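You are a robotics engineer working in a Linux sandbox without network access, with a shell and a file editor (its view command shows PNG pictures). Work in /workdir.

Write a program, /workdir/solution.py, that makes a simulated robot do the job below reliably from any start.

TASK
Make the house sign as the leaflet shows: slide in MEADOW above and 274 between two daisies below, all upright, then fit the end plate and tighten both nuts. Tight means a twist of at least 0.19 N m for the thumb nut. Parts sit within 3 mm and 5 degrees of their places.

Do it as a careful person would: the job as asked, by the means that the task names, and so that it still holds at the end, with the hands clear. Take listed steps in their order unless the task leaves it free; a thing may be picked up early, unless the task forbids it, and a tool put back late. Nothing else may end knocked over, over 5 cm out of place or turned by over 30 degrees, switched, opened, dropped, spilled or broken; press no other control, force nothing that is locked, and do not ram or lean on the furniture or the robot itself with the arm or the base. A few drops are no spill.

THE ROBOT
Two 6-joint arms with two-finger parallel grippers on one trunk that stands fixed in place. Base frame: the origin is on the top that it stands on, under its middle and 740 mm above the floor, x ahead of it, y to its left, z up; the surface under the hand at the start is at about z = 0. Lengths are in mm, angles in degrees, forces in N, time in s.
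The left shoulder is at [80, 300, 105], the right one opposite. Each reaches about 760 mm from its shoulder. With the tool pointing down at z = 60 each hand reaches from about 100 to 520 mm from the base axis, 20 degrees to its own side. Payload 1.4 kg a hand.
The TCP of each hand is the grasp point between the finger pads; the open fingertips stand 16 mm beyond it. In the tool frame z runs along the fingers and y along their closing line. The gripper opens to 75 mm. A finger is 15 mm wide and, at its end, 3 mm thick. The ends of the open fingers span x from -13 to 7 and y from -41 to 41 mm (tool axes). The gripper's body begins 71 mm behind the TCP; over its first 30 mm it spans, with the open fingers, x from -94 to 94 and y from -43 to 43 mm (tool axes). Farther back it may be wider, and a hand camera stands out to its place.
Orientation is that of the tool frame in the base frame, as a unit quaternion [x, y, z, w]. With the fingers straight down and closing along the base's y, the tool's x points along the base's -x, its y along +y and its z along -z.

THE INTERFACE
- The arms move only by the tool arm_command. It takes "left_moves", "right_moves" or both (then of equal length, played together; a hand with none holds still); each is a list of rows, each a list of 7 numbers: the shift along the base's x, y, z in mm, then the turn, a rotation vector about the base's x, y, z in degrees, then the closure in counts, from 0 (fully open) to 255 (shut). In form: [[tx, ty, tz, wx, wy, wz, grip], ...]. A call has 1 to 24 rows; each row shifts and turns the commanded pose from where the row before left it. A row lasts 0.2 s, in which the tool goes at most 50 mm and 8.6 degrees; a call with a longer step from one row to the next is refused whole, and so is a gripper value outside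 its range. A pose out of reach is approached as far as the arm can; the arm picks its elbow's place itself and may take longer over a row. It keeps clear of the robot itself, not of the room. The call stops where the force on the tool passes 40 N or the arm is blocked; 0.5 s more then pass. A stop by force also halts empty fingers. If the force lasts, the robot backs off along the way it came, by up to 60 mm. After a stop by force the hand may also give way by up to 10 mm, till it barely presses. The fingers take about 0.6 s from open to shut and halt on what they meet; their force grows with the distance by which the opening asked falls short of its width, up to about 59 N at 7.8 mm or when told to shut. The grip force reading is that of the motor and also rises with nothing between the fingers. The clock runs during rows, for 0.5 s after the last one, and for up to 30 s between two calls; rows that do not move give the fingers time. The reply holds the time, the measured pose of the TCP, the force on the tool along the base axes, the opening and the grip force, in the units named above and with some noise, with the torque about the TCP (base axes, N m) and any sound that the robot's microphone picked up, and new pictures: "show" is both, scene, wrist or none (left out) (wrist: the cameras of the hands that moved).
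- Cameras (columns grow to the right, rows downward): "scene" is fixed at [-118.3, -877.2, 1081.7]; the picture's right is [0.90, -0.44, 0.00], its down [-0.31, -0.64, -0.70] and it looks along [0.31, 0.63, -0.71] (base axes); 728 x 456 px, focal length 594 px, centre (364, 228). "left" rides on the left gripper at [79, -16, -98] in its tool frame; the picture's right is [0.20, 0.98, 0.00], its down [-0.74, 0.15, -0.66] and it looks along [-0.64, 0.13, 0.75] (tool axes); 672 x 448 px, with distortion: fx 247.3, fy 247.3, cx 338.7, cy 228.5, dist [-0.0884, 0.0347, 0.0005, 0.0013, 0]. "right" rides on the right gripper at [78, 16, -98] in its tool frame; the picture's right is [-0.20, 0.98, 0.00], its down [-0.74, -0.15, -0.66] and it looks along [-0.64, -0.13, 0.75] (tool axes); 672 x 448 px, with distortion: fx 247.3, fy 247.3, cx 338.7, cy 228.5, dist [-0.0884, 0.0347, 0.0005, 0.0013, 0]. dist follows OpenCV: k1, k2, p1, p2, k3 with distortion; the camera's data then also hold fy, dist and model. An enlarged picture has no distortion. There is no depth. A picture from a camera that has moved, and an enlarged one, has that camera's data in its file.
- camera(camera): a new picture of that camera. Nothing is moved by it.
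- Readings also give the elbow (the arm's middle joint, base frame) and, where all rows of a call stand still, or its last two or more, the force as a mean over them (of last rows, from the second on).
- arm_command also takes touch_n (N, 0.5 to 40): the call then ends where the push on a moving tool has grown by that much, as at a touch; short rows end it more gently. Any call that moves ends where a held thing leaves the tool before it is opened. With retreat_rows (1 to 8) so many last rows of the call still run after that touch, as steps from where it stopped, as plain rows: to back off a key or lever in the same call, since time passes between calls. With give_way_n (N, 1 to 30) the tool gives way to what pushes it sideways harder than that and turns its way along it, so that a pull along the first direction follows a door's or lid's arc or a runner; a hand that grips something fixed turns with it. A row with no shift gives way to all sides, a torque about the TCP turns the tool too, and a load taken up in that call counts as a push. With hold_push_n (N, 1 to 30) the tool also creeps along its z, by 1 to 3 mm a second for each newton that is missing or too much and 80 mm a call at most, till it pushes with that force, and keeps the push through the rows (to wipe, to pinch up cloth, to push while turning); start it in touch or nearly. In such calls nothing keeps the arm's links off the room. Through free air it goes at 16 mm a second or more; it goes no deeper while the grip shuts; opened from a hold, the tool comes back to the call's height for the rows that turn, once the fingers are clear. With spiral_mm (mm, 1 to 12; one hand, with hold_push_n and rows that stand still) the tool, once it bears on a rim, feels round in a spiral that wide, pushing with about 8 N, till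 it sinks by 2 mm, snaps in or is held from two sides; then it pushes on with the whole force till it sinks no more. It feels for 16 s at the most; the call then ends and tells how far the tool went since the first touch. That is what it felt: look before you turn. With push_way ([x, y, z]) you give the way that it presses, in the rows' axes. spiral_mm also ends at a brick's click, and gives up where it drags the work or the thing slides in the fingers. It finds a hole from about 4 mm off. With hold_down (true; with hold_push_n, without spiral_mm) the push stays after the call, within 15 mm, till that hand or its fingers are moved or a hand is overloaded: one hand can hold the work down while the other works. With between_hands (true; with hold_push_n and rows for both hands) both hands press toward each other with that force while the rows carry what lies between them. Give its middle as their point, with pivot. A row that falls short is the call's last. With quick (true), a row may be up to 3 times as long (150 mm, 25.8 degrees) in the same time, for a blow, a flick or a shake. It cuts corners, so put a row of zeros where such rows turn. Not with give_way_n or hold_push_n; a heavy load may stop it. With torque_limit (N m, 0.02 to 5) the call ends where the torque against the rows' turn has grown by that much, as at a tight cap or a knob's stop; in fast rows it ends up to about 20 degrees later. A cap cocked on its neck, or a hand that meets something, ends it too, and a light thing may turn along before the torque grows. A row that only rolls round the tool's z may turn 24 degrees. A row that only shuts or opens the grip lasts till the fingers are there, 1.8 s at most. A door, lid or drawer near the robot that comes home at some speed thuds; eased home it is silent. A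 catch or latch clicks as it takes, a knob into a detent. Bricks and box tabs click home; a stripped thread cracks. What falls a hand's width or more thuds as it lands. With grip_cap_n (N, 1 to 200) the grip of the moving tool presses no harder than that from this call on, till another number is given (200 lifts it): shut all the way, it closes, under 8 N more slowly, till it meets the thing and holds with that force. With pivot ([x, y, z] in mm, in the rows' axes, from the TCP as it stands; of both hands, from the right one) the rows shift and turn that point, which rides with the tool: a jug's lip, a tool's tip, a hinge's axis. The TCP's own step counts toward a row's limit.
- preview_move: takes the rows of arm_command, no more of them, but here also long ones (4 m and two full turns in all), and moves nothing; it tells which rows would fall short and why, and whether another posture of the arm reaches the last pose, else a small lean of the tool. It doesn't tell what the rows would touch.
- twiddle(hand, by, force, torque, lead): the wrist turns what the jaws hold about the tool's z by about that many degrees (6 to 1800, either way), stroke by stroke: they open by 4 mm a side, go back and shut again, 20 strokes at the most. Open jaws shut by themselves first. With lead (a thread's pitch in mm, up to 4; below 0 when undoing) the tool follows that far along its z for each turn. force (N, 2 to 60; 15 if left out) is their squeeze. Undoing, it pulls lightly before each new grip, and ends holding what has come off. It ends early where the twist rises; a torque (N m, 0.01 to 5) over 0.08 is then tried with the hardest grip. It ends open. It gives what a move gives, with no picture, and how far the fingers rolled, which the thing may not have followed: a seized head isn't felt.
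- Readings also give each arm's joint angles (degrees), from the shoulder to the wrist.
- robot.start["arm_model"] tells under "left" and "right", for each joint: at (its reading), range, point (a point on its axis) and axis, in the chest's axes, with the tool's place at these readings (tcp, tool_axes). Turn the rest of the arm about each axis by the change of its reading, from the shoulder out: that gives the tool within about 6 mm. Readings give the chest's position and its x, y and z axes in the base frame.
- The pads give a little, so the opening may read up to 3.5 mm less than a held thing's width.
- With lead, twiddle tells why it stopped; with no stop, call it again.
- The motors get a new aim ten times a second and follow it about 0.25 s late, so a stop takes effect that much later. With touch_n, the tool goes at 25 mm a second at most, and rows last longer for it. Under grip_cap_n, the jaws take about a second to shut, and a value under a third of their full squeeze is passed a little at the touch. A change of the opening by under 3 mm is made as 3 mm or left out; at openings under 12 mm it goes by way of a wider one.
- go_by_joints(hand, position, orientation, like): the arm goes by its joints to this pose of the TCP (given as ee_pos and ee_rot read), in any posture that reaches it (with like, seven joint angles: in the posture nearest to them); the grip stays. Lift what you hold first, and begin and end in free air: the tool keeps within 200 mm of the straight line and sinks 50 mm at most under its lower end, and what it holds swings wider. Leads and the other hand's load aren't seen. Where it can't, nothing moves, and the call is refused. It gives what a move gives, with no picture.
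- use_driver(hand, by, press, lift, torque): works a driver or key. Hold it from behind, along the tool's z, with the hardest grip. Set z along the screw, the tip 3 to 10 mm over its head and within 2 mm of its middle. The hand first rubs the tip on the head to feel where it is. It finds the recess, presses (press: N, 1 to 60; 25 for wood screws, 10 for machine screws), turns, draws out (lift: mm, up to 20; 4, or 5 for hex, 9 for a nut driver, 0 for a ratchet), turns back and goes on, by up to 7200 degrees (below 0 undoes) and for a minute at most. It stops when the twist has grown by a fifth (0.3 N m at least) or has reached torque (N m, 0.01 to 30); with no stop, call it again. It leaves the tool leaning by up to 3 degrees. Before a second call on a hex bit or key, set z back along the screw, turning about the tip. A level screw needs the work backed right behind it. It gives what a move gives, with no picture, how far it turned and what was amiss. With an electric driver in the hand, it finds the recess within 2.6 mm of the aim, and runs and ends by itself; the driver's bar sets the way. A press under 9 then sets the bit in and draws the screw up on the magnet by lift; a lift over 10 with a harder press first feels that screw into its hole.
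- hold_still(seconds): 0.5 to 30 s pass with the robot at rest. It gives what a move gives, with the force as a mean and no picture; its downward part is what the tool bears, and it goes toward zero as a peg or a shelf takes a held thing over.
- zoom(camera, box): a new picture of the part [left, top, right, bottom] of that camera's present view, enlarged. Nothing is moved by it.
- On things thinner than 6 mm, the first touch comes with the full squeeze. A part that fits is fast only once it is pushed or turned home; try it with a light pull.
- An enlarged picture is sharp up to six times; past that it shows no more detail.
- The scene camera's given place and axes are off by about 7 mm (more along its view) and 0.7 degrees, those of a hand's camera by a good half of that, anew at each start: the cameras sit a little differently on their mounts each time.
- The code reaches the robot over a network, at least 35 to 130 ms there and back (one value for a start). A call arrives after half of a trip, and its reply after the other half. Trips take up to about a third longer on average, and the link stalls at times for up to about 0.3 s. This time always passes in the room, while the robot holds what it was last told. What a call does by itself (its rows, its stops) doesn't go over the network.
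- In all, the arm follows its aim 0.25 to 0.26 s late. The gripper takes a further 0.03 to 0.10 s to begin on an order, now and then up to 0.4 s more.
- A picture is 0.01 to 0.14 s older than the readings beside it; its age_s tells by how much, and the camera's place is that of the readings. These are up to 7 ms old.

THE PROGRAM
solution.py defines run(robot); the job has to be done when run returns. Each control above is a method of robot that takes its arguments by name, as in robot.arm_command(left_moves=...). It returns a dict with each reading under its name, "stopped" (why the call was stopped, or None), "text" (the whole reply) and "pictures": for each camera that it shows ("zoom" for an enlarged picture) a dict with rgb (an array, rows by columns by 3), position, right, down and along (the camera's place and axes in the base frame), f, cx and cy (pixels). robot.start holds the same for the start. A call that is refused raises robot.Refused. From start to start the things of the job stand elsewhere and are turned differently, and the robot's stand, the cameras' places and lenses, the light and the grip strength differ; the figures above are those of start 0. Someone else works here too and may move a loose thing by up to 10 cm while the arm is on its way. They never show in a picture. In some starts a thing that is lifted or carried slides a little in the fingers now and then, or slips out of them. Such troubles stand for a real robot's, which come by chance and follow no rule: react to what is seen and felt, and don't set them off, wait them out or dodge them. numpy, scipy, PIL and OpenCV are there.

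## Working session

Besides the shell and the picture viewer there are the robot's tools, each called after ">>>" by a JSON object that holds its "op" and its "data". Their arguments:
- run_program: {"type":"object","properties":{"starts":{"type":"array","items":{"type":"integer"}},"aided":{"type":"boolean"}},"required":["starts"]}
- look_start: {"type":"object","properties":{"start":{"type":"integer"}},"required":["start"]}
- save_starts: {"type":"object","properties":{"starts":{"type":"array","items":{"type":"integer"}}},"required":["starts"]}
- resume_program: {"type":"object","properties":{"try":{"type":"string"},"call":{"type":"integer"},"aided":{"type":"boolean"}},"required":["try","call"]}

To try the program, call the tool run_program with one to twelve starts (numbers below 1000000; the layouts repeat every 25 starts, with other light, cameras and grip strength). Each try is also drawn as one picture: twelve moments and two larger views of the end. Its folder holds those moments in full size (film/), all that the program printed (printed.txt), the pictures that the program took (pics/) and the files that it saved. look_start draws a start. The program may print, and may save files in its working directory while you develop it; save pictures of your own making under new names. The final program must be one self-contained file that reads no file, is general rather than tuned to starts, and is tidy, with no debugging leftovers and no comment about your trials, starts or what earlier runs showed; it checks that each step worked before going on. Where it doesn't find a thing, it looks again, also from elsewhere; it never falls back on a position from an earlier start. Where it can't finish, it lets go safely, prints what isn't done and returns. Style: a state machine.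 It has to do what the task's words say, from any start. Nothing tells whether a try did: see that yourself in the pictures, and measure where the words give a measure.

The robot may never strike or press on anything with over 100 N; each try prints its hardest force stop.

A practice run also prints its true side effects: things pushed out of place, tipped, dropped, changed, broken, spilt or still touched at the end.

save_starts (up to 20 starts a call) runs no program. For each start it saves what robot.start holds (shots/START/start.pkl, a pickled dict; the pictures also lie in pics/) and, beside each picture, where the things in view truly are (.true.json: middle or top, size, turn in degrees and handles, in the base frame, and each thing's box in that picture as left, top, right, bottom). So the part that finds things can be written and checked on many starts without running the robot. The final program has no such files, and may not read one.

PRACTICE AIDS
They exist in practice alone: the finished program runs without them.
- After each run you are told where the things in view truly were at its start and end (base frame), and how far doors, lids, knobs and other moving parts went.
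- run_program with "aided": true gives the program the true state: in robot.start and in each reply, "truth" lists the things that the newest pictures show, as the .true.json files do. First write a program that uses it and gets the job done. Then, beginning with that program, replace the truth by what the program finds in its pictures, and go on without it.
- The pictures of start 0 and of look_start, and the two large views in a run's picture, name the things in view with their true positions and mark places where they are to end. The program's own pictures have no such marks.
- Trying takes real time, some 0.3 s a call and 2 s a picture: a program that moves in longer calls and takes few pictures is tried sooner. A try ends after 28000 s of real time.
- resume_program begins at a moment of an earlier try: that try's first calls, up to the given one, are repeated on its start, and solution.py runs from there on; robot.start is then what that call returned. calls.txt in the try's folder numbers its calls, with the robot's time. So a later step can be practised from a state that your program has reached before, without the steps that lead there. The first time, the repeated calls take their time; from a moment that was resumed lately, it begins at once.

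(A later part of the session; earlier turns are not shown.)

View /workdir/tmp/m.png

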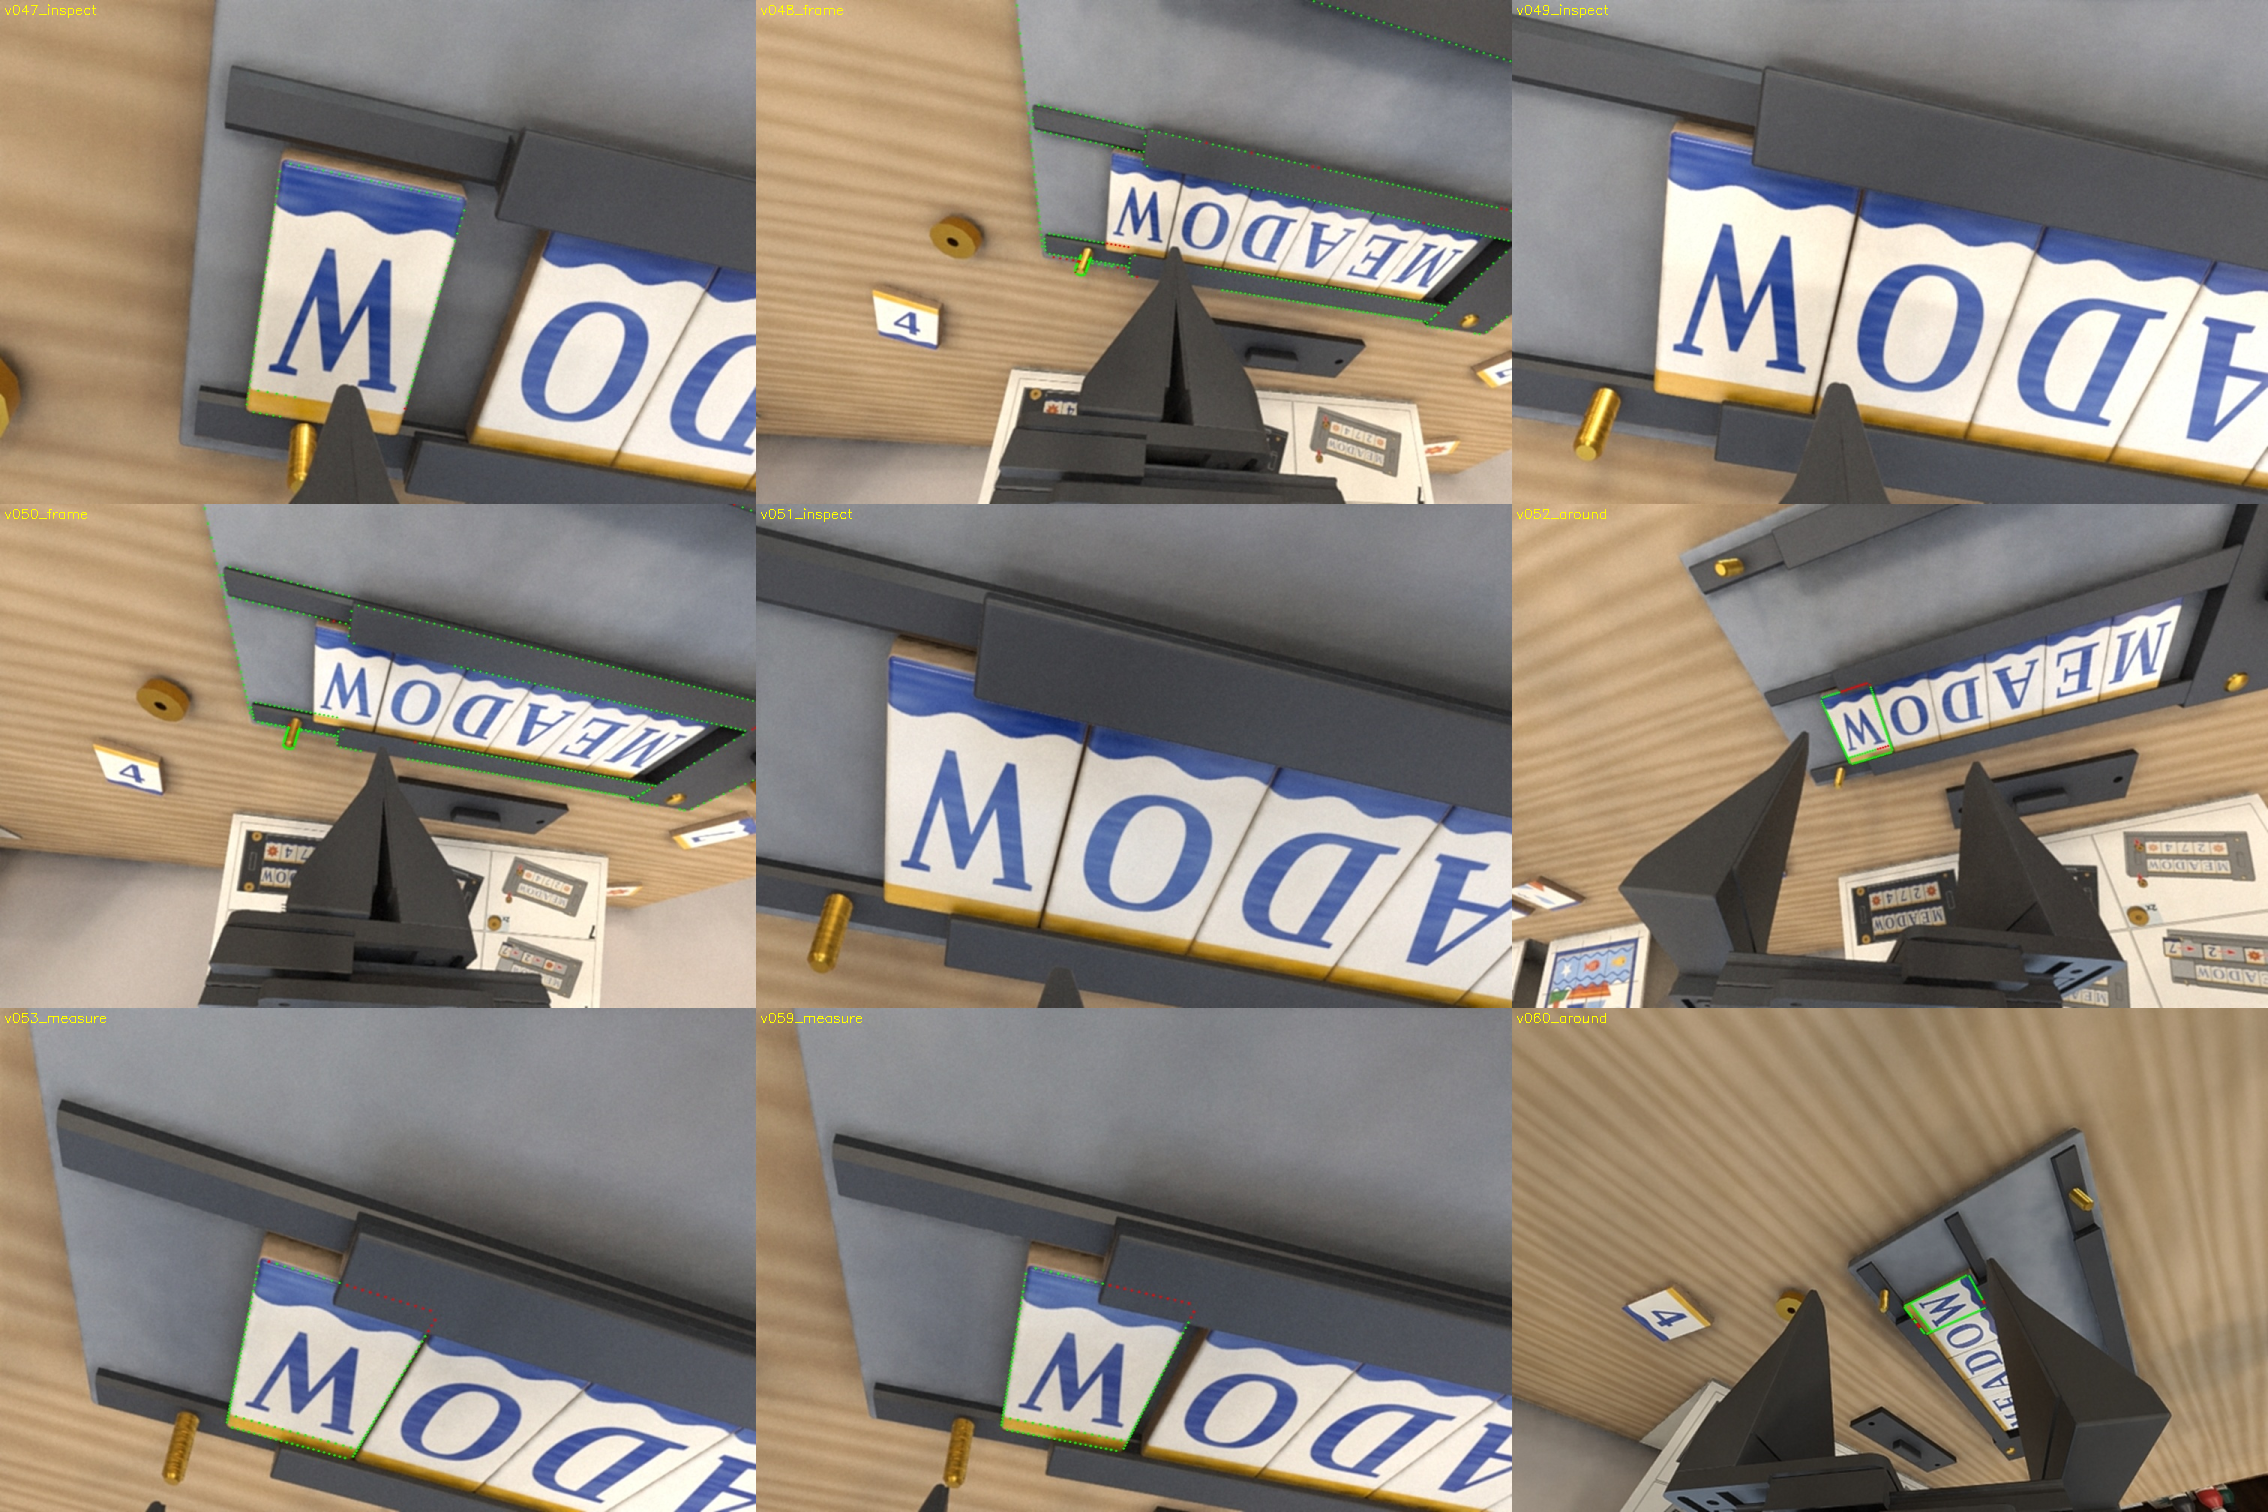

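```bash
cd /workdir; cat src/g_plan.py
```

```text
# ---------------------------------------------------------------- planning

TRAVEL = 54.0
LEANS = (-30, -15, 0, 15, 30, 41)
REGRASP, MOST_HAZARD = 3.0, 22.0
PAD, NO_LOAD = np.array([0, 0, 12.0]), np.zeros((0, 3))
NUT_GAP, NUT_TIPS, ARC_STEP = 39.0, RAIL_TOP + PLATE_THICK + 4, 7.5
HAND_BULK = np.vstack([grid((-94, -55, -15, 14), (-43, 0, 43), (-71,)), grid((-94, -44, 6), (-43, 43), (-110,)),
                       grid((55, 97), (-32, 32), (-80, -118)), grid((-84, -4), (-40, 40), (-165, -225))])

LINK_BULK = {2: grid((-28,), (-33, 33), (100, 170, 245)), 3: np.vstack([grid((-36, 36), (-36, 36), (0, 74)), (-88, 0, 76)])}

# The robot keeps balls (middle, radius) on a moving arm out of capsules (two ends, radius) around the rest of it.
FINGER_BALLS = np.array([(-2, 0, 8, 2), (2, 8, -30, 1), (-31, 3, -25, 6), (-81, 14, -62, 9), (-7, 12, -62, 11)])
PALM_BALLS = np.array([(-79, 23, -75, 13), (-39, 6, -86, 29), (-5, 33, -75, 2)])
CAMERA_BALLS = np.array([(89, -17, -113, 6), (86, -28, -109, 1), (37, -12, -108, 2), (-46, 0, -142, 24)])
LINK_BALLS = {2: np.array([(-60, 0, 130, 29)]), 3: np.array([(-59, 0, 76, 31), (21, 0, 53, 25), (-7, 0, 10, 44)])}
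MAST = ((-11, 0, 6, 5, 0, 26, 58), (-5, 0, 33, -1, 0, 81, 41), (3, 0, 84, -117, 0, 426, 27))
FOOT = ((-1, 92, -62, -1, -92, -62, 32), (21, 84, -61, 21, -84, -61, 31))
LIMBS = {0: (15, 23, -4, 15, -23, -4, 43), 1: (9, 0, -5, -16, 0, 262, 46), 2: (-55, 0, 0, -60, 0, 260, 60),
         6: (-20, 0, -200, 0, 0, -60, 130)}


def hand_points(gap):
    racks = grid((-92,), np.linspace(-1, 1, 5) * (gap / 2 + 22), (-49,))
    return np.vstack([finger_hull(1, gap), finger_hull(-1, gap), racks, HAND_BULK])


def clearance(arm, links, others, gap):
    """Least distance between an arm and the rest of the robot, from the poses of both arms' links."""
    half = np.vstack([FINGER_BALLS + (0, gap / 2, 0, 0), PALM_BALLS])
    groups = {6: np.vstack([half, half * (1, -1, 1, 1), CAMERA_BALLS * (1, arm.side, 1, 1)]), **LINK_BALLS}
    middles = np.concatenate([apply(links[k], balls[:, :3]) for k, balls in groups.items()], -2)
    radii = np.concatenate([balls[:, 3] for balls in groups.values()])

    def distance(T, capsule, count=None):
        start, end = np.split(apply(T, np.reshape(capsule[:6], (2, 3))), 2, -2)
        offsets, axis = middles[..., :count, :] - start, end - start
        along = np.clip(offsets @ np.swapaxes(axis, -1, -2) / length(axis)[..., None] ** 2, 0, 1)
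        return (length(offsets - along * axis) - radii[:count]).min(-1) - capsule[6]
    feet = [shift(*np.reshape(chain[0], (-1, 4, 4))[0, :3, 3]) for chain in (links, others)]
    return np.min([distance(np.eye(4), capsule) for capsule in MAST]
                  + [distance(T, capsule) for T in feet for capsule in FOOT]
                  + [distance(others[k], capsule) for k, capsule in LIMBS.items()]
                  + [distance(links[k], LIMBS[k], len(groups[6])) for k in (0, 1)], 0)


def hover(T):
    """The pose raised so that it can be carried over all the parts."""
    return shift(z=max(TRAVEL - T[2, 3], 28)) @ T


class Step:
    """One part of the job: where it is laid in the frame, and where it ends."""

    def __init__(self, label, laid, final=None, last=False):
        self.label, self.laid, self.final, self.last = label, laid, laid if final is None else final, last

    def __str__(self):
        return {"plate": "the end plate", "nut": "a thumb nut"}.get(self.label, f"the {self.label} tile")

    def on_track(self, T):
        """Whether a pose in the frame lies on the way from where the thing is laid to where it ends."""
        nearest = np.clip(T[:3, 3], *np.sort([self.laid[:3, 3], self.final[:3, 3]], 0))
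        turned = wrap(yaw_of(T), SYMMETRY.get(self.label, 360))
        return (np.abs(T[:3, 3] - nearest) < (9, 5, 6)).all() and abs(turned) < 8


def leaflet_steps():
    steps = []
    for y, row in ((CHANNEL_Y, "MEADOW"), (-CHANNEL_Y, ("daisy", "2", "7", "4", "daisy"))):
        for k, label in enumerate(row):
            final = shift(WIDTHS[label] * (k + 0.5) - CHANNEL_END, y, FLOOR)
            steps.append(Step(label, shift(CHANNEL_END + 4.7 + WIDTHS[label] / 2, y, FLOOR), final, k == len(row) - 1))
    steps.append(Step("plate", shift(STUD_X, 0, RAIL_TOP)))
    return steps + [Step("nut", shift(STUD_X, y, STUD_TOP), shift(STUD_X, y, RAIL_TOP + PLATE_THICK))
                    for y in (STUD_Y, -STUD_Y)]


class Grip:
    """A way for one arm to hold a thing: `hold` is the tool's pose in the thing's frame.

    The steepest lean is for reaching far; it takes the thing by its near end."""

    def __init__(self, arm, label, side, lean):
        self.arm, self.label, self.lean, self.steep, self.tries = arm, label, lean, lean > 30, 0
        across = side % 180 == 90
        sizes = {"nut": (2 * NUT_RADIUS, 0), "plate": (14, 50)}.get(label) or (WIDTHS[label], TILE_LENGTH)
        self.width, extent = sizes if across or label == "nut" else sizes[::-1]
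        self.gap = min(self.width + 16, OPEN)
        off_centre = self.steep * max(extent / 2 - 13, 0)
        self.hold = turn(2, side) @ shift(-off_centre) @ upright(0, lean) @ shift(*-PAD)
        self.level = {"nut": 4.5, "plate": PLATE_THICK + 2.5}.get(label, 2.0)
        self.hold[2, 3] += self.level - self.tips()
        self.fits_frame = (across or label == "nut") and -15 <= lean <= 30
        self.cost = 0.6 * (lean / 30) ** 2 + 0.5 * (lean < -15)

    def tips(self):
        """Height of the fingertips over the thing's underside."""
        return apply(self.hold, finger_hull(1, self.width))[:, 2].min()

    def holds(self):
        """Whether the shut fingers stand as far apart as the thing is wide."""
        return -5 < self.arm.gap - self.width < 2


class Pusher(Grip):
    """The shut fingers behind a tile: `hold` is the tool's pose from the foot of the tile's rear edge."""

    def __init__(self, arm, side, lean):
        super().__init__(arm, "M", side, lean)
        self.width = self.gap = 0
        sections = np.vstack([finger_hull(1, 0), finger_hull(-1, 0)]).reshape(2, -1, 4, 3)
        ends = apply(self.hold, np.linspace(sections[:, 0], sections[:, 1], 17).reshape(-1, 3))
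        low = ends[ends[:, 2] < TILE_THICK - 1]
        front = low[low[:, 0] < low[:, 0].min() + 0.5].mean(0)
        self.hold = shift(-front[0], -front[1], 1) @ self.hold
        overhang = front[0] - ends[ends[:, 2] < TILE_THICK + 7, 0].min()
        self.fits_frame = overhang < 6
        self.cost += 0.2 * overhang + 0.6 * (side % 180 != 90)


def grips(arms, label):
    sides = {"nut": range(0, 360, 30), "plate": (90, 270)}.get(label, range(0, 360, 90))
    return [Grip(arm, label, side, lean) for arm in arms for side in sides for lean in LEANS]


class Planner:
    """Chooses grips, places to put a thing down for a new grip, views, and ways through the air."""

    def __init__(self, world):
        self.world, self.shunned, self.parks = world, [], {}

    def hazard(self, arm, q, gap, load=NO_LOAD):
        """How badly the arm crowds the room and the robot itself, both as the motors read it and as it truly is."""
        other = next(other for other in self.world.arms if other is not arm)
        links, park, room = arm.links(q), self.parks.get(other, other.q), self.world.room
        free = np.minimum(clearance(arm, arm.chain(q), other.chain(park), gap), clearance(arm, links, other.links(park), gap) + 10)
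        cost = (np.clip(12 - free, 0, None) / 3) ** 2
        if room:
            hand = apply(links[-1], np.vstack([hand_points(gap), load]))
            limbs = [apply(links[k], bulk) for k, bulk in LINK_BULK.items()]
            cost += 0.3 * room.intrusion(hand) + (room.collision(np.concatenate([hand, *limbs], -2)) / 18) ** 2
        return cost

    def effort(self, arm, tools, gap, lift=TRAVEL):
        """How awkward it is to work at tool poses and `lift` mm over them; infinite out of reach."""
        q = arm.solve(np.stack([tools, shift(z=lift) @ tools]))
        slack = np.minimum(q - JOINT_LOW, JOINT_HIGH - q).min(0)
        cost = 2 * (np.clip(1 - slack / (10, 10, 12, 4, 10, 12), 0, None) ** 2).sum(-1) + 0.3 * (q[0, ..., 5] / 116) ** 2
        cost = np.array(cost + 0.05 * np.clip(-q[..., 1].min(0) - 10, 0, None))
        reached = ~np.isnan(cost)
        if reached.any():
            hazard = self.hazard(arm, q[:, reached], gap).max(0)
            cost[reached] += np.where(hazard < MOST_HAZARD, hazard, np.inf)
        for who, T in self.shunned:
            alike = (apart(tools, T) < 45) & (np.abs(tools - T)[..., :3, :3].max((-1, -2)) < 0.2)
            cost += 4 * alike * (who is arm)
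        return np.where(np.isnan(cost), np.inf, cost)

    def crowding(self, tools, gap, mark):
        """How deep the hand would reach into the other things, with a margin that grows away from the fingertips."""
        hand, depth = hand_points(gap), np.zeros(np.shape(tools)[:-2])
        hand = hand[apply(tools, hand)[..., 2].reshape(-1, len(hand)).min(0) < STUD_TOP]
        margins = (4 + 0.2 * (TIP - hand[:, 2]))[:, None, None] * (1, 1, 0)
        for other in self.world.marks:
            near = inside(other, tools, 130)
            if other is not mark and near.any():
                local, boxes = apply(inv(other.pose) @ tools[near], hand)[..., None, :], SHAPES[other.label].boxes
                within = np.minimum(local - boxes[:, 0] + 99 * Z, boxes[:, 1] - local) + margins
                depth[near] += within.min(-1).max((-1, -2), initial=0)
        return depth

    # -- taking and laying

    def spots(self, label, own):
        """Poses on the bare table where a thing can be put down with room for the fingers."""
        radius = length(SHAPES[label].half) + 18
        places = shift(*grid(np.arange(100, 700, 25), np.arange(-700, 701, 25)).T)
        free = distance_to(~self.world.room.bare)[cells(places[:, :2, 3])] > radius
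        for mark in self.world.marks:
            free &= ~inside(mark, places, radius) | (mark is own)
        kept = []
        for place in places[free]:
            if all(apart(place, other) > 60 for other in kept):
                kept.append(place)
        return (np.reshape(kept, (-1, 1, 4, 4)) @ turn(2, np.arange(0, SYMMETRY.get(label, 360), 30))).reshape(-1, 4, 4)

    def at_frame(self, grip, places):
        """Effort of working with a grip at poses in the frame; over a nut the hand should be upright, its camera on the frame's side."""
        tools = places @ grip.hold
        cost = self.effort(grip.arm, self.world.frame.pose @ tools, min(grip.gap, grip.width + 12), 35) + grip.cost
        if grip.label == "nut":
            cost += (length((tools @ shift(-60))[..., :2, 3] - (100, 0)) / 80) ** 2 + abs(grip.lean) / 4
        return cost if grip.fits_frame else cost + np.inf

    def laying(self, step, grip):
        """Effort of laying the thing in the frame with a grip, and the best pose for it there."""
        turns = {"nut": np.arange(0, 360, 30), "plate": (0, 180)}.get(step.label, (0,))
        places = step.laid @ turn(2, np.array(turns))
        cost = self.at_frame(grip, places)
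        return cost.min(), places[cost.argmin()]

    def relays(self, step, choices, direct, own):
        """Places for a new grip, the effort that remains from each, and that which remains with each grip."""
        spots = self.spots(step.label, own)
        table = self.taking(choices, spots, own) + [[2 * grip.steep] for grip in choices]
        onward = direct
        for _ in range(3):
            rest = REGRASP + (table + onward[:, None]).min(0)
            onward = np.minimum(direct, (table + rest).min(1, initial=np.inf))
        return spots, rest, onward

    def taking(self, choices, places, own, lift=TRAVEL):
        """Effort of taking a thing at places with each of some grips; `own` is its mark."""
        return np.array([self.effort(grip.arm, places @ grip.hold, grip.gap, lift) + grip.cost
                         + 0.8 * self.crowding(places @ grip.hold, grip.gap, own) for grip in choices])

    def choose_grip(self, step, mark):
        """The best grip on a thing where it lies, and the whole effort of the step with it."""
        choices = grips(self.world.arms, step.label)
        for grip in choices:
            grip.gap -= 6 * isinstance(mark, Perch)
        taking = self.taking(choices, mark.pose, mark, hover(mark.pose)[2, 3] - mark.pose[2, 3])
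        onward = np.array([self.laying(step, grip)[0] for grip in choices])
        if (taking + onward).min() > taking.min() + onward.min() + REGRASP:
            onward = self.relays(step, choices, onward, mark)[2]
        return choices[(taking + onward).argmin()], (taking + onward).min()

    def choose_place(self, step, grip):
        """Where to take a held thing: (True, pose in the frame) or (False, pose on the table)."""
        choices = grips(self.world.arms, step.label)
        direct = np.array([self.laying(step, choice)[0] for choice in choices])
        cost, place = self.laying(step, grip)
        if cost < direct.min() + REGRASP:
            return True, place
        spots, rest, _ = self.relays(step, choices, direct, None)
        here = self.taking([grip], spots, None)[0] + apart(spots, grip.arm.tool()) / 600
        total = here + np.minimum(rest, 1000)
        if not np.isfinite(min(cost, total.min(initial=np.inf))):
            raise Setback(f"there is no place to take {step} to")
        return (True, place) if cost <= total.min(initial=np.inf) else (False, spots[total.argmin()])

    def choose_drag(self, mark):
        """For a thing too far off or too cramped to grip well: the shut fingertips on its top, and a pull that frees it."""
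        arms, shape, choices = self.world.arms, SHAPES[mark.label], grips(self.world.arms, mark.label)
        taking = self.taking(choices, mark.pose, mark).min()
        if taking < 5:
            return None
        headings, leans, rolls = grid(range(0, 360, 15), range(10, 61, 10), range(-120, 121, 30)).T
        spots = apply(turn(2, headings), [(12 - shape.half.min(), 0, 0)])[:, 0]
        tops = np.max([high[2] * (np.abs(spots[:, :2]) < high[:2] + 3).all(1) for _, high in shape.boxes], 0)
        holds = shift(*spots[:, :2].T, tops) @ upright(headings, leans) @ turn(2, rolls) @ shift(-2, 0, -TIP)
        tools = mark.pose @ holds
        cost = np.array([self.effort(arm, tools, 0) for arm in arms]) + leans / 30 + self.crowding(tools, 0, mark)
        cost += np.clip(22 - apply(tools, HAND_BULK)[..., 2].min(1), 0, None) / 3
        if not cost.min() < taking:
            return None
        which, best = np.unravel_index(cost.argmin(), cost.shape)
        grip = Grip(arms[which], mark.label, 0, 0)
        grip.hold, grip.gap = holds[best], 0
        note("drag", grip.arm.name, cost.min(), headings[best] + yaw_of(mark.pose), leans[best], rolls[best])
        bearings, spans = grid(range(-105, 106, 15), range(40, 221, 20)).T
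        pulls = -spans[:, None] * (mark.pose @ turn(2, headings[best] + bearings))[:, :3, 0]
        trails = shift(*np.moveaxis(np.linspace(0, pulls, 9)[1:], -1, 0)) @ mark.pose
        cost = np.minimum(self.taking(choices, trails[-1], mark).min(0), 12 + apart(trails[-1], shift(*grip.arm.base)) / 50)
        cost += spans / 120 + (bearings / 100) ** 2 + self.effort(grip.arm, trails[1::2] @ grip.hold, 0).mean(0)
        cost += 3 * self.world.room.intrusion(apply(trails, shape.hull(8))).max(0)
        for other in self.world.marks:
            met = inside(other, trails, length(shape.half)) & (other is not mark)
            cost += 6 * (met.mean(0) + met[-1])
        return grip, pulls[cost.argmin()]

    # -- working on a thing in the frame

    def handler(self, label, *places):
        """The grip for looking at a thing at poses in the frame, and for pushing or turning it there."""
        arms, foot = self.world.arms, self.world.frame.pose @ shift(*places[0][:2, 3])
        arcs = {arm: len(self.arc(arm, foot)) if label == "nut" else 99 for arm in arms}
        pushers = (Pusher(arm, side, lean) for arm in arms for side in range(0, 360, 30) for lean in (-15, 0, 15, 30))

        def cost(grip):
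            change = np.abs(grip.arm.solve(self.world.frame.pose @ places[0] @ grip.hold) - grip.arm.q).max()
            return self.at_frame(grip, np.array(places)).max() + np.nan_to_num(change) / 150 + 120 / (arcs[grip.arm] + 1)
        return min((grip for grip in (pushers if label in WIDTHS else grips(arms, label)) if grip.fits_frame), key=cost)

    def arc(self, arm, foot):
        """A long clockwise run of tool poses with the fingers around the nut on a stud; they lean if that gains room."""
        choices = [Grip(arm, "nut", 0, lean) for lean in (0, 15, 30, -15)]
        holds = np.array([shift(z=NUT_TIPS - grip.level) @ grip.hold for grip in choices])
        tools = shift(*foot[:3, 3]) @ turn(2, -np.arange(0, 720, ARC_STEP)) @ holds[:, None]
        cost = self.effort(arm, tools, NUT_GAP, 0) + self.world.room.intrusion(apply(tools, hand_points(NUT_GAP)))
        runs = [(row, list(run)) for row, free in enumerate(cost < cost.min() + 2)
                for good, run in itertools.groupby(range(len(free)), key=free.item) if good]
        row, run = max(runs, key=lambda entry: min(len(entry[1]), 14) + len(entry[1]) / 50 - 2 * entry[0], default=(0, []))
        return tools[row, run]

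    # -- searching and travelling

    def vantages(self, near):
        """Arms, tool poses and the places they look at: a given place from several sides, then all the table."""
        room, places = self.world.room, grid(np.arange(60, 850, 140), np.arange(-840, 841, 140))
        places = places[(distance_to(room.table) < 30)[cells(places)] & (room.afar[cells(places)] < 150)]
        places = sorted(places, key=lambda place: length(place - near))
        yaws, leans = grid(range(0, 360, 30), (0, 20, 40)).T
        used = collections.defaultdict(float)
        for place in [near] * 2 + places[:6] + [near] + places[6:] + places:
            tools = shift(*place) @ upright(yaws, leans) @ shift(18, 0, -110)
            efforts = np.array([self.effort(arm, tools, OPEN, 0) for arm in self.world.arms])
            costs = np.where(efforts < 3.5, efforts + leans / 40 + used[tuple(place)], np.inf)
            which, best = np.unravel_index(costs.argmin(), costs.shape)
            used[tuple(place)] += 3 * (np.abs(wrap(yaws - yaws[best])) < 80)
            if np.isfinite(costs.min()):
                yield self.world.arms[which], tools[best], place

    def routes(self, arm, ends):
        """Postures to pass between two others: none, drawn in toward the arm's foot, swung aside, or raised."""
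        tools, outward = arm.tool(ends), turn(2, ends[:, 0])[:, :3, 0]
        radii = ((tools[:, :3, 3] - arm.base) * outward).sum(1)
        yield []
        for radius in (360, 280, 200):
            yield arm.solve(shift(*(outward * (radius - radii)[:, None]).T) @ tools)
        for swung in (ends + (swing, 0, 0, 0, 0, 0) for swing in (-15, 15, -30, 30)):
            yield from (swung[:1], swung[1:], swung)
        yield arm.solve(shift(z=120) @ tools)

    def way(self, arm, goal, gap, load):
        """A path to a posture that keeps the arm and its load off the table and away from tall things."""
        points, ends = np.vstack([hand_points(gap), load]), np.array([arm.q, goal])
        low = min(apply(arm.tool(ends), points)[..., 2].min(), TRAVEL)
        best = np.inf, None, None
        for route in self.routes(arm, ends):
            path = arm.sweep([q for q in route if not np.isnan(q).any()] + [goal])
            trace = arm.tool(path)
            raised = arm.solve(shift(z=np.clip(low - apply(trace, points)[..., 2].min(1), 0, None)) @ trace)
            path = np.where(np.isnan(raised), path, raised)
            risk = self.hazard(arm, path, gap, load)
            risk += np.clip(low - 6 - apply(arm.tool(path), points)[..., 2].min(1), 0, None)
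            best = min(best, (risk.sum() + 0.08 * len(path), risk.max(), path), key=lambda entry: entry[0])
            if risk.sum() < 0.5:
                break
        if best[1] > self.hazard(arm, ends, gap, load).max() + 20:
            raise Blocked(f"the {arm.name} arm has no free way")
        return best[2]
```

```bash
cd /workdir; cat src/b_arm.py; grep -h "^push" runs/029*/log.txt runs/031*/log.txt | python -c "
import sys,re,numpy as np
z=[]
for l in sys.stdin:
    v=[float(x) for x in re.findall(r'-?\d+\.?\d*',l)]
    z.append(v[:4])
z=np.array(z);print(len(z));print(np.percentile(z[:,3],[0,5,25,50,75,90,95,99,100]));print(np.percentile(z[:,2],[0,5,25,50,75,90,95,99,100]))
"
```

```text
# ---------------------------------------------------------------- arms

# Joints: azimuth, shoulder, elbow, wrist pitch, wrist yaw, roll.
JOINT_AXES = (2, 1, 1, 1, 0, 2)
JOINT_OFFSETS = ((20, 0, 0), (0, 0, 264), (-60, 0, 245), (0, 0, 74.1), (0, 0, 0))
TCP_OFFSET = np.array([44, 0, 166.2])
JOINT_LOW = np.array([-125, -80, 26, -86, -80, -116.0])
JOINT_HIGH = np.array([125, 112, 172, 86.5, 80, 116.0])
JOINT_MIDDLE = np.array([0, 25, 80, 70, 0, 0.0])
LINK_MASSES = ((1, (0, 0, 132), 1.4), (2, (-55, 0, 125), 1.0), (3, (0, 0, 50), 0.45),
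               (4, (0, 0, 10), 0.4), (5, (10, 0, 70), 0.8))
FRICTION = np.array([0.17, 0.35, 0.42, 0.27, 0.2, 0.2])
OPEN, TIP = 75.0, 16.0


class Arm:
    """One arm: its kinematics, what is learnt about its errors, and its moves.

    Joint vectors q are always as the motors read them. `error` holds, for each joint, a zero
    offset, a gain and a flex under gravity, and then small twists of the tool and of the foot.
    """

    ERROR_MEAN = np.r_[[0] * 6, [0] * 6, 0, 0, 0, 1.0, 0.3, 0.3, [0] * 6, 0, 0, 0, 0, -0.7, 0]
    ERROR_SPREAD = np.r_[0.6, 1.2, 1.5, 2.5, 2, 2.5, 0.4, 1.2, 1, 1.5, 1.5, 0.3, 0.01, 0.3, 0.5, 1, 1, 0.5,
                         1.2, 1.2, 1.2, 0.3, 0.3, 0.3, 12, 3, 2, 0.3, 0.5, 0.01]

    def __init__(self, robot, name):
        self.robot, self.name = robot, name
        model = robot.start["arm_model"][name]
        self.side = 1 if name == "left" else -1
        self.axis_sign = np.sign(model["axis"][0][2])
        self.base = np.round(np.add(robot.start["chest position"], [*model["point"][0][:2], 0]))
        self.error = self.ERROR_MEAN.copy()
        self.mount = nominal_mount(self.side)
        self.drag = np.c_[np.zeros(6), FRICTION, np.zeros((6, 2))]
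        self.drag_cov = np.tile(np.diag([0.35, 0.09, 0.08, 0.02]) ** 2, (6, 1, 1))
        self.closure = 0
        self.read(robot.start)
        self.command, self.in_step = self.chain(self.q)[-1], False

    # -- kinematics

    def chain(self, q):
        """Poses of the six links and of the TCP."""
        links = [shift(*self.base) @ turn(2, q[..., 0])]
        for j, offset in enumerate(JOINT_OFFSETS, 1):
            links.append(links[-1] @ shift(*offset) @ turn(JOINT_AXES[j], q[..., j]))
        return links + [links[-1] @ shift(*TCP_OFFSET)]

    def angles(self, T):
        """Joint angles of the ideal arm for TCP poses; NaN where they are out of reach."""
        wrist = T[..., :3, 3] - T[..., :3, :3] @ TCP_OFFSET - self.base
        azimuth = np.degrees(np.arctan2(wrist[..., 1], wrist[..., 0]))
        local = turn(2, -azimuth) @ T
        yaw = -np.degrees(np.arcsin(np.clip(local[..., 1, 2], -1, 1)))
        pitch = np.arctan2(local[..., 0, 2], local[..., 2, 2])
        out = length(wrist[..., :2]) - JOINT_OFFSETS[0][0] - JOINT_OFFSETS[3][2] * np.sin(pitch)
        up = wrist[..., 2] - JOINT_OFFSETS[3][2] * np.cos(pitch)
        upper, fore = length(np.array(JOINT_OFFSETS[1:3]))
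        cosine = (out ** 2 + up ** 2 - upper ** 2 - fore ** 2) / (2 * upper * fore)
        bend = np.arccos(np.where(np.abs(cosine) <= 1, cosine, np.nan))
        shoulder = np.degrees(np.arctan2(out, up) - np.arctan2(fore * np.sin(bend), upper + fore * cosine))
        elbow = np.degrees(bend + np.arctan2(-JOINT_OFFSETS[2][0], JOINT_OFFSETS[2][2]))
        pitch = np.degrees(pitch)
        roll = yaw_of(turn(0, -yaw) @ turn(1, -pitch) @ local)
        return np.stack([azimuth, shoulder, elbow, wrap(pitch - shoulder - elbow), yaw, roll], -1)

    def gravity(self, q):
        """Torque of gravity on each joint, N m."""
        links, torque = self.chain(q), np.zeros(np.shape(q))
        for link, centre, mass in LINK_MASSES:
            point = links[link][..., :3, :3] @ centre + links[link][..., :3, 3]
            for j in range(1, link + 1):
                axis, lever = links[j][..., :3, JOINT_AXES[j]], point - links[j][..., :3, 3]
                torque[..., j] += (axis[..., 1] * lever[..., 0] - axis[..., 0] * lever[..., 1]) * mass * 9.81e-3
        return torque

    def error_terms(self, q):
        return np.stack([np.ones(np.shape(q)), np.radians(q - JOINT_MIDDLE), self.gravity(q)], -2)

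    def deviation(self, q):
        return (self.error_terms(q) * self.error[:18].reshape(3, 6)).sum(-2)

    def footing(self):
        return shift(*self.base) @ twist(self.error[24:]) @ shift(*-self.base)

    def links(self, q):
        """True poses of the six links and of the TCP."""
        footing = self.footing()
        return [footing @ link for link in self.chain(q + self.deviation(q))]

    def tool(self, q=None):
        """True pose of the TCP."""
        q = self.q if q is None else q
        return self.footing() @ self.chain(q + self.deviation(q))[-1] @ twist(self.error[18:24])

    def solve(self, T):
        """Joint readings at which the TCP truly has the pose T; NaN beyond the joints' limits."""
        ideal = self.angles(inv(self.footing()) @ T @ inv(twist(self.error[18:24])))
        q = ideal - self.deviation(ideal - self.deviation(ideal))
        return np.where(((q >= JOINT_LOW) & (q <= JOINT_HIGH)).all(-1, keepdims=True), q, np.nan)

    # -- readings

    def read(self, reply):
        """Take the joint angles from a reply, refined by the finer reading of the TCP's place."""
        r, s = reply[self.name + "_joint angles"], self.axis_sign
        q = np.array([s * r[0], r[1], r[3], r[4], s * (r[5] - 90), s * r[6]])
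        places = self.chain(q + np.r_[np.zeros((1, 6)), 0.01 * np.eye(6)])[-1][:, :3, 3]
        J = (places[1:] - places[0]).T / 0.01
        self.q = q + J.T @ np.linalg.solve(J @ J.T + 3 * np.eye(3), reply[self.name + "_ee_pos"] - places[0])
        self.gap = reply[self.name + "_finger_gap"]
        self.reply = reply

    # -- joint friction: how far the command has to lead a joint

    def drag_terms(self, q, heading):
        torque = self.gravity(q)
        return np.stack([np.ones(np.shape(q)), heading, torque, heading * np.abs(torque)], -1)

    def lead(self, q, heading):
        return (self.drag_terms(q, heading) * self.drag).sum(-1)

    def learn_drag(self, before, heading):
        """Kalman update from a free move that began at `before` and ended along `heading`."""
        travel = self.q - before
        terms, lag = self.drag_terms(self.q, heading), self.angles(self.command) - self.q
        self.drag_cov[:, 0, 0] += 0.025 ** 2 + (0.0012 * length(travel)) ** 2
        self.drag_cov[:, 1, 1] += 0.008 ** 2
        for j in np.flatnonzero(np.abs(heading) == 1):
            surprise = lag[j] - terms[j] @ self.drag[j]
            if travel[j] * heading[j] > 0.04 or surprise * heading[j] > 0:
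                spread = self.drag_cov[j] @ terms[j]
                gain = spread / (terms[j] @ spread + 0.14 ** 2)
                self.drag[j] += gain * np.clip(surprise, -0.6, 0.6)
                self.drag_cov[j] -= np.outer(gain, spread)

    # -- moves

    def rows(self, aims, quick):
        """Rows that lead the commanded pose through joint aims, and the pose each one ends in."""
        rows, ends, T = [], [], self.command
        for a, b in zip([self.angles(T), *aims], aims):
            step = untwist(inv(self.chain(a)[-1]) @ self.chain(b)[-1])
            count = int(max(length(step[:3]) / 46, length(step[3:]) / 8.1) / (3 if quick else 1)) + 1
            for goal in self.chain(np.linspace(a, b, count + 1)[1:])[-1]:
                move = np.round(goal[:3, 3] - T[:3, 3], 1)
                spin = np.round(Rotation.from_matrix(goal[:3, :3] @ T[:3, :3].T).as_rotvec(degrees=True), 1)
                T = pose(Rotation.from_rotvec(spin, degrees=True).as_matrix() @ T[:3, :3], T[:3, 3] + move)
                rows.append([*move.tolist(), *spin.tolist(), self.closure])
                ends.append(T)
        return rows, ends

    def call(self, rows, **options):
        self.read(self.robot.arm_command(**{self.name + "_moves": rows}, **options))
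        why = self.reply["stopped"] or ("a move fell short" if "short" in self.reply["text"] else None)
        if why:
            self.lose_step()
            raise (Resisted if "torque grew" in why else Blocked)(f"the {self.name} arm stopped: {why}")

    def lose_step(self):
        """The commanded pose is no longer known exactly."""
        self.command, self.in_step = self.chain(self.q + self.lead(self.q, np.zeros(6)))[-1], False

    def regain_step(self):
        """In free air, set the commanded pose anew where it is; close to its body the robot may refuse that."""
        if self.in_step:
            return
        position = np.round(self.command[:3, 3], 1)
        orientation = np.round(Rotation.from_matrix(self.command[:3, :3]).as_quat(), 4)
        with contextlib.suppress(self.robot.Refused):
            self.read(self.robot.go_by_joints(hand=self.name, position=position.tolist(), orientation=orientation.tolist()))
            self.command, self.in_step = pose(Rotation.from_quat(orientation).as_matrix(), position), True

    def follow(self, path, free=True, **options):
        """Move through joint readings, leading each joint by its friction."""
        before = self.q
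        steps = np.diff([before, *path], axis=0)
        headings = np.clip(steps * len(path) / 0.15, -1, 1)
        aims = np.clip(path + self.lead(path, headings), JOINT_LOW - 1, JOINT_HIGH + 1)
        rows, ends = self.rows(aims, options.get("quick"))
        for first in range(0, len(rows), 24):
            self.call(rows[first:first + 24], **options)
            self.command = ends[first:first + 24][-1]
        if free and self.in_step:
            self.learn_drag(before, headings[-1] * (np.abs(headings[len(path) // 2:].mean(0)) == 1))

    def sweep(self, postures):
        """Joint-space path through postures, slowing toward its end."""
        path = [self.q]
        for goal in postures:
            trial = self.chain(np.linspace(path[-1], goal, 21))[-1]
            turns = Rotation.from_matrix(np.swapaxes(trial[:-1, :3, :3], 1, 2) @ trial[1:, :3, :3]).magnitude()
            pace = max(length(np.diff(trial[:, :3, 3], axis=0)).max() / 40, np.degrees(turns.max()) / 7.3)
            path += list(np.linspace(path[-1], goal, int(20 * pace) + 2)[1:])
        return np.array(path[1:-1] + [path[-1] + share * (path[-2] - path[-1]) for share in (0.4, 0.12, 0)])

    def straight(self, goal, pace=12.0):
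        """Joint readings along a straight line of the TCP, at most `pace` mm a row."""
        start = self.tool()
        way = untwist(inv(start) @ goal)
        count = max(int(max(length(way[:3]) / pace, length(way[3:]) / 5)) + 1, 3)
        path = self.solve(np.array([start @ twist(way * share) for share in np.arange(1, count + 1) / count]))
        if np.isnan(path[-1]).any():
            raise Blocked(f"a pose is beyond the {self.name} arm's reach")
        return path[~np.isnan(path[:, 0])]

    def miss(self, goal):
        """How far the TCP is from a pose: shift along the base's axes and angle."""
        T = self.tool()
        return T[:3, 3] - goal[:3, 3], length(untwist(inv(goal) @ T)[3:])

    def settle(self, goal, within=0.7, tries=5):
        """Go straight to a pose in free air, correcting until the readings agree."""
        for _ in range(tries):
            offset, angle = self.miss(goal)
            if length(offset) < within and angle < 0.5 * within:
                break
            self.follow(self.straight(goal))

    def want_gap(self, gap):
        """The fingers go to this opening with the next rows."""
        self.closure = int(round(np.clip(255 * (1 - gap / OPEN), 0, 255)))

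    def set_gap(self, gap, **options):
        self.want_gap(gap)
        self.call([[0, 0, 0, 0, 0, 0, self.closure]], **options)


def nominal_mount(side):
    """Pose of a hand camera (x right, y down, z along the view) in its tool frame."""
    return shift(78.7, -16.4 * side, -97.8) @ turn(2, 90 - 11.7 * side) @ turn(0, -41.03)


def upright(yaw, lean=0.0):
    """Tool pointing down, its camera toward -x at yaw 0, the fingers leaning away from the camera."""
    return turn(2, yaw) @ turn(1, 180 - np.asarray(lean))
413
[-2.3  -0.7   0.1   0.9   1.6   2.7   3.14  3.9   6.1 ]
[-2.6   -1.4   -0.3    0.4    1.1    1.78   2.04   2.888  3.3  ]
```

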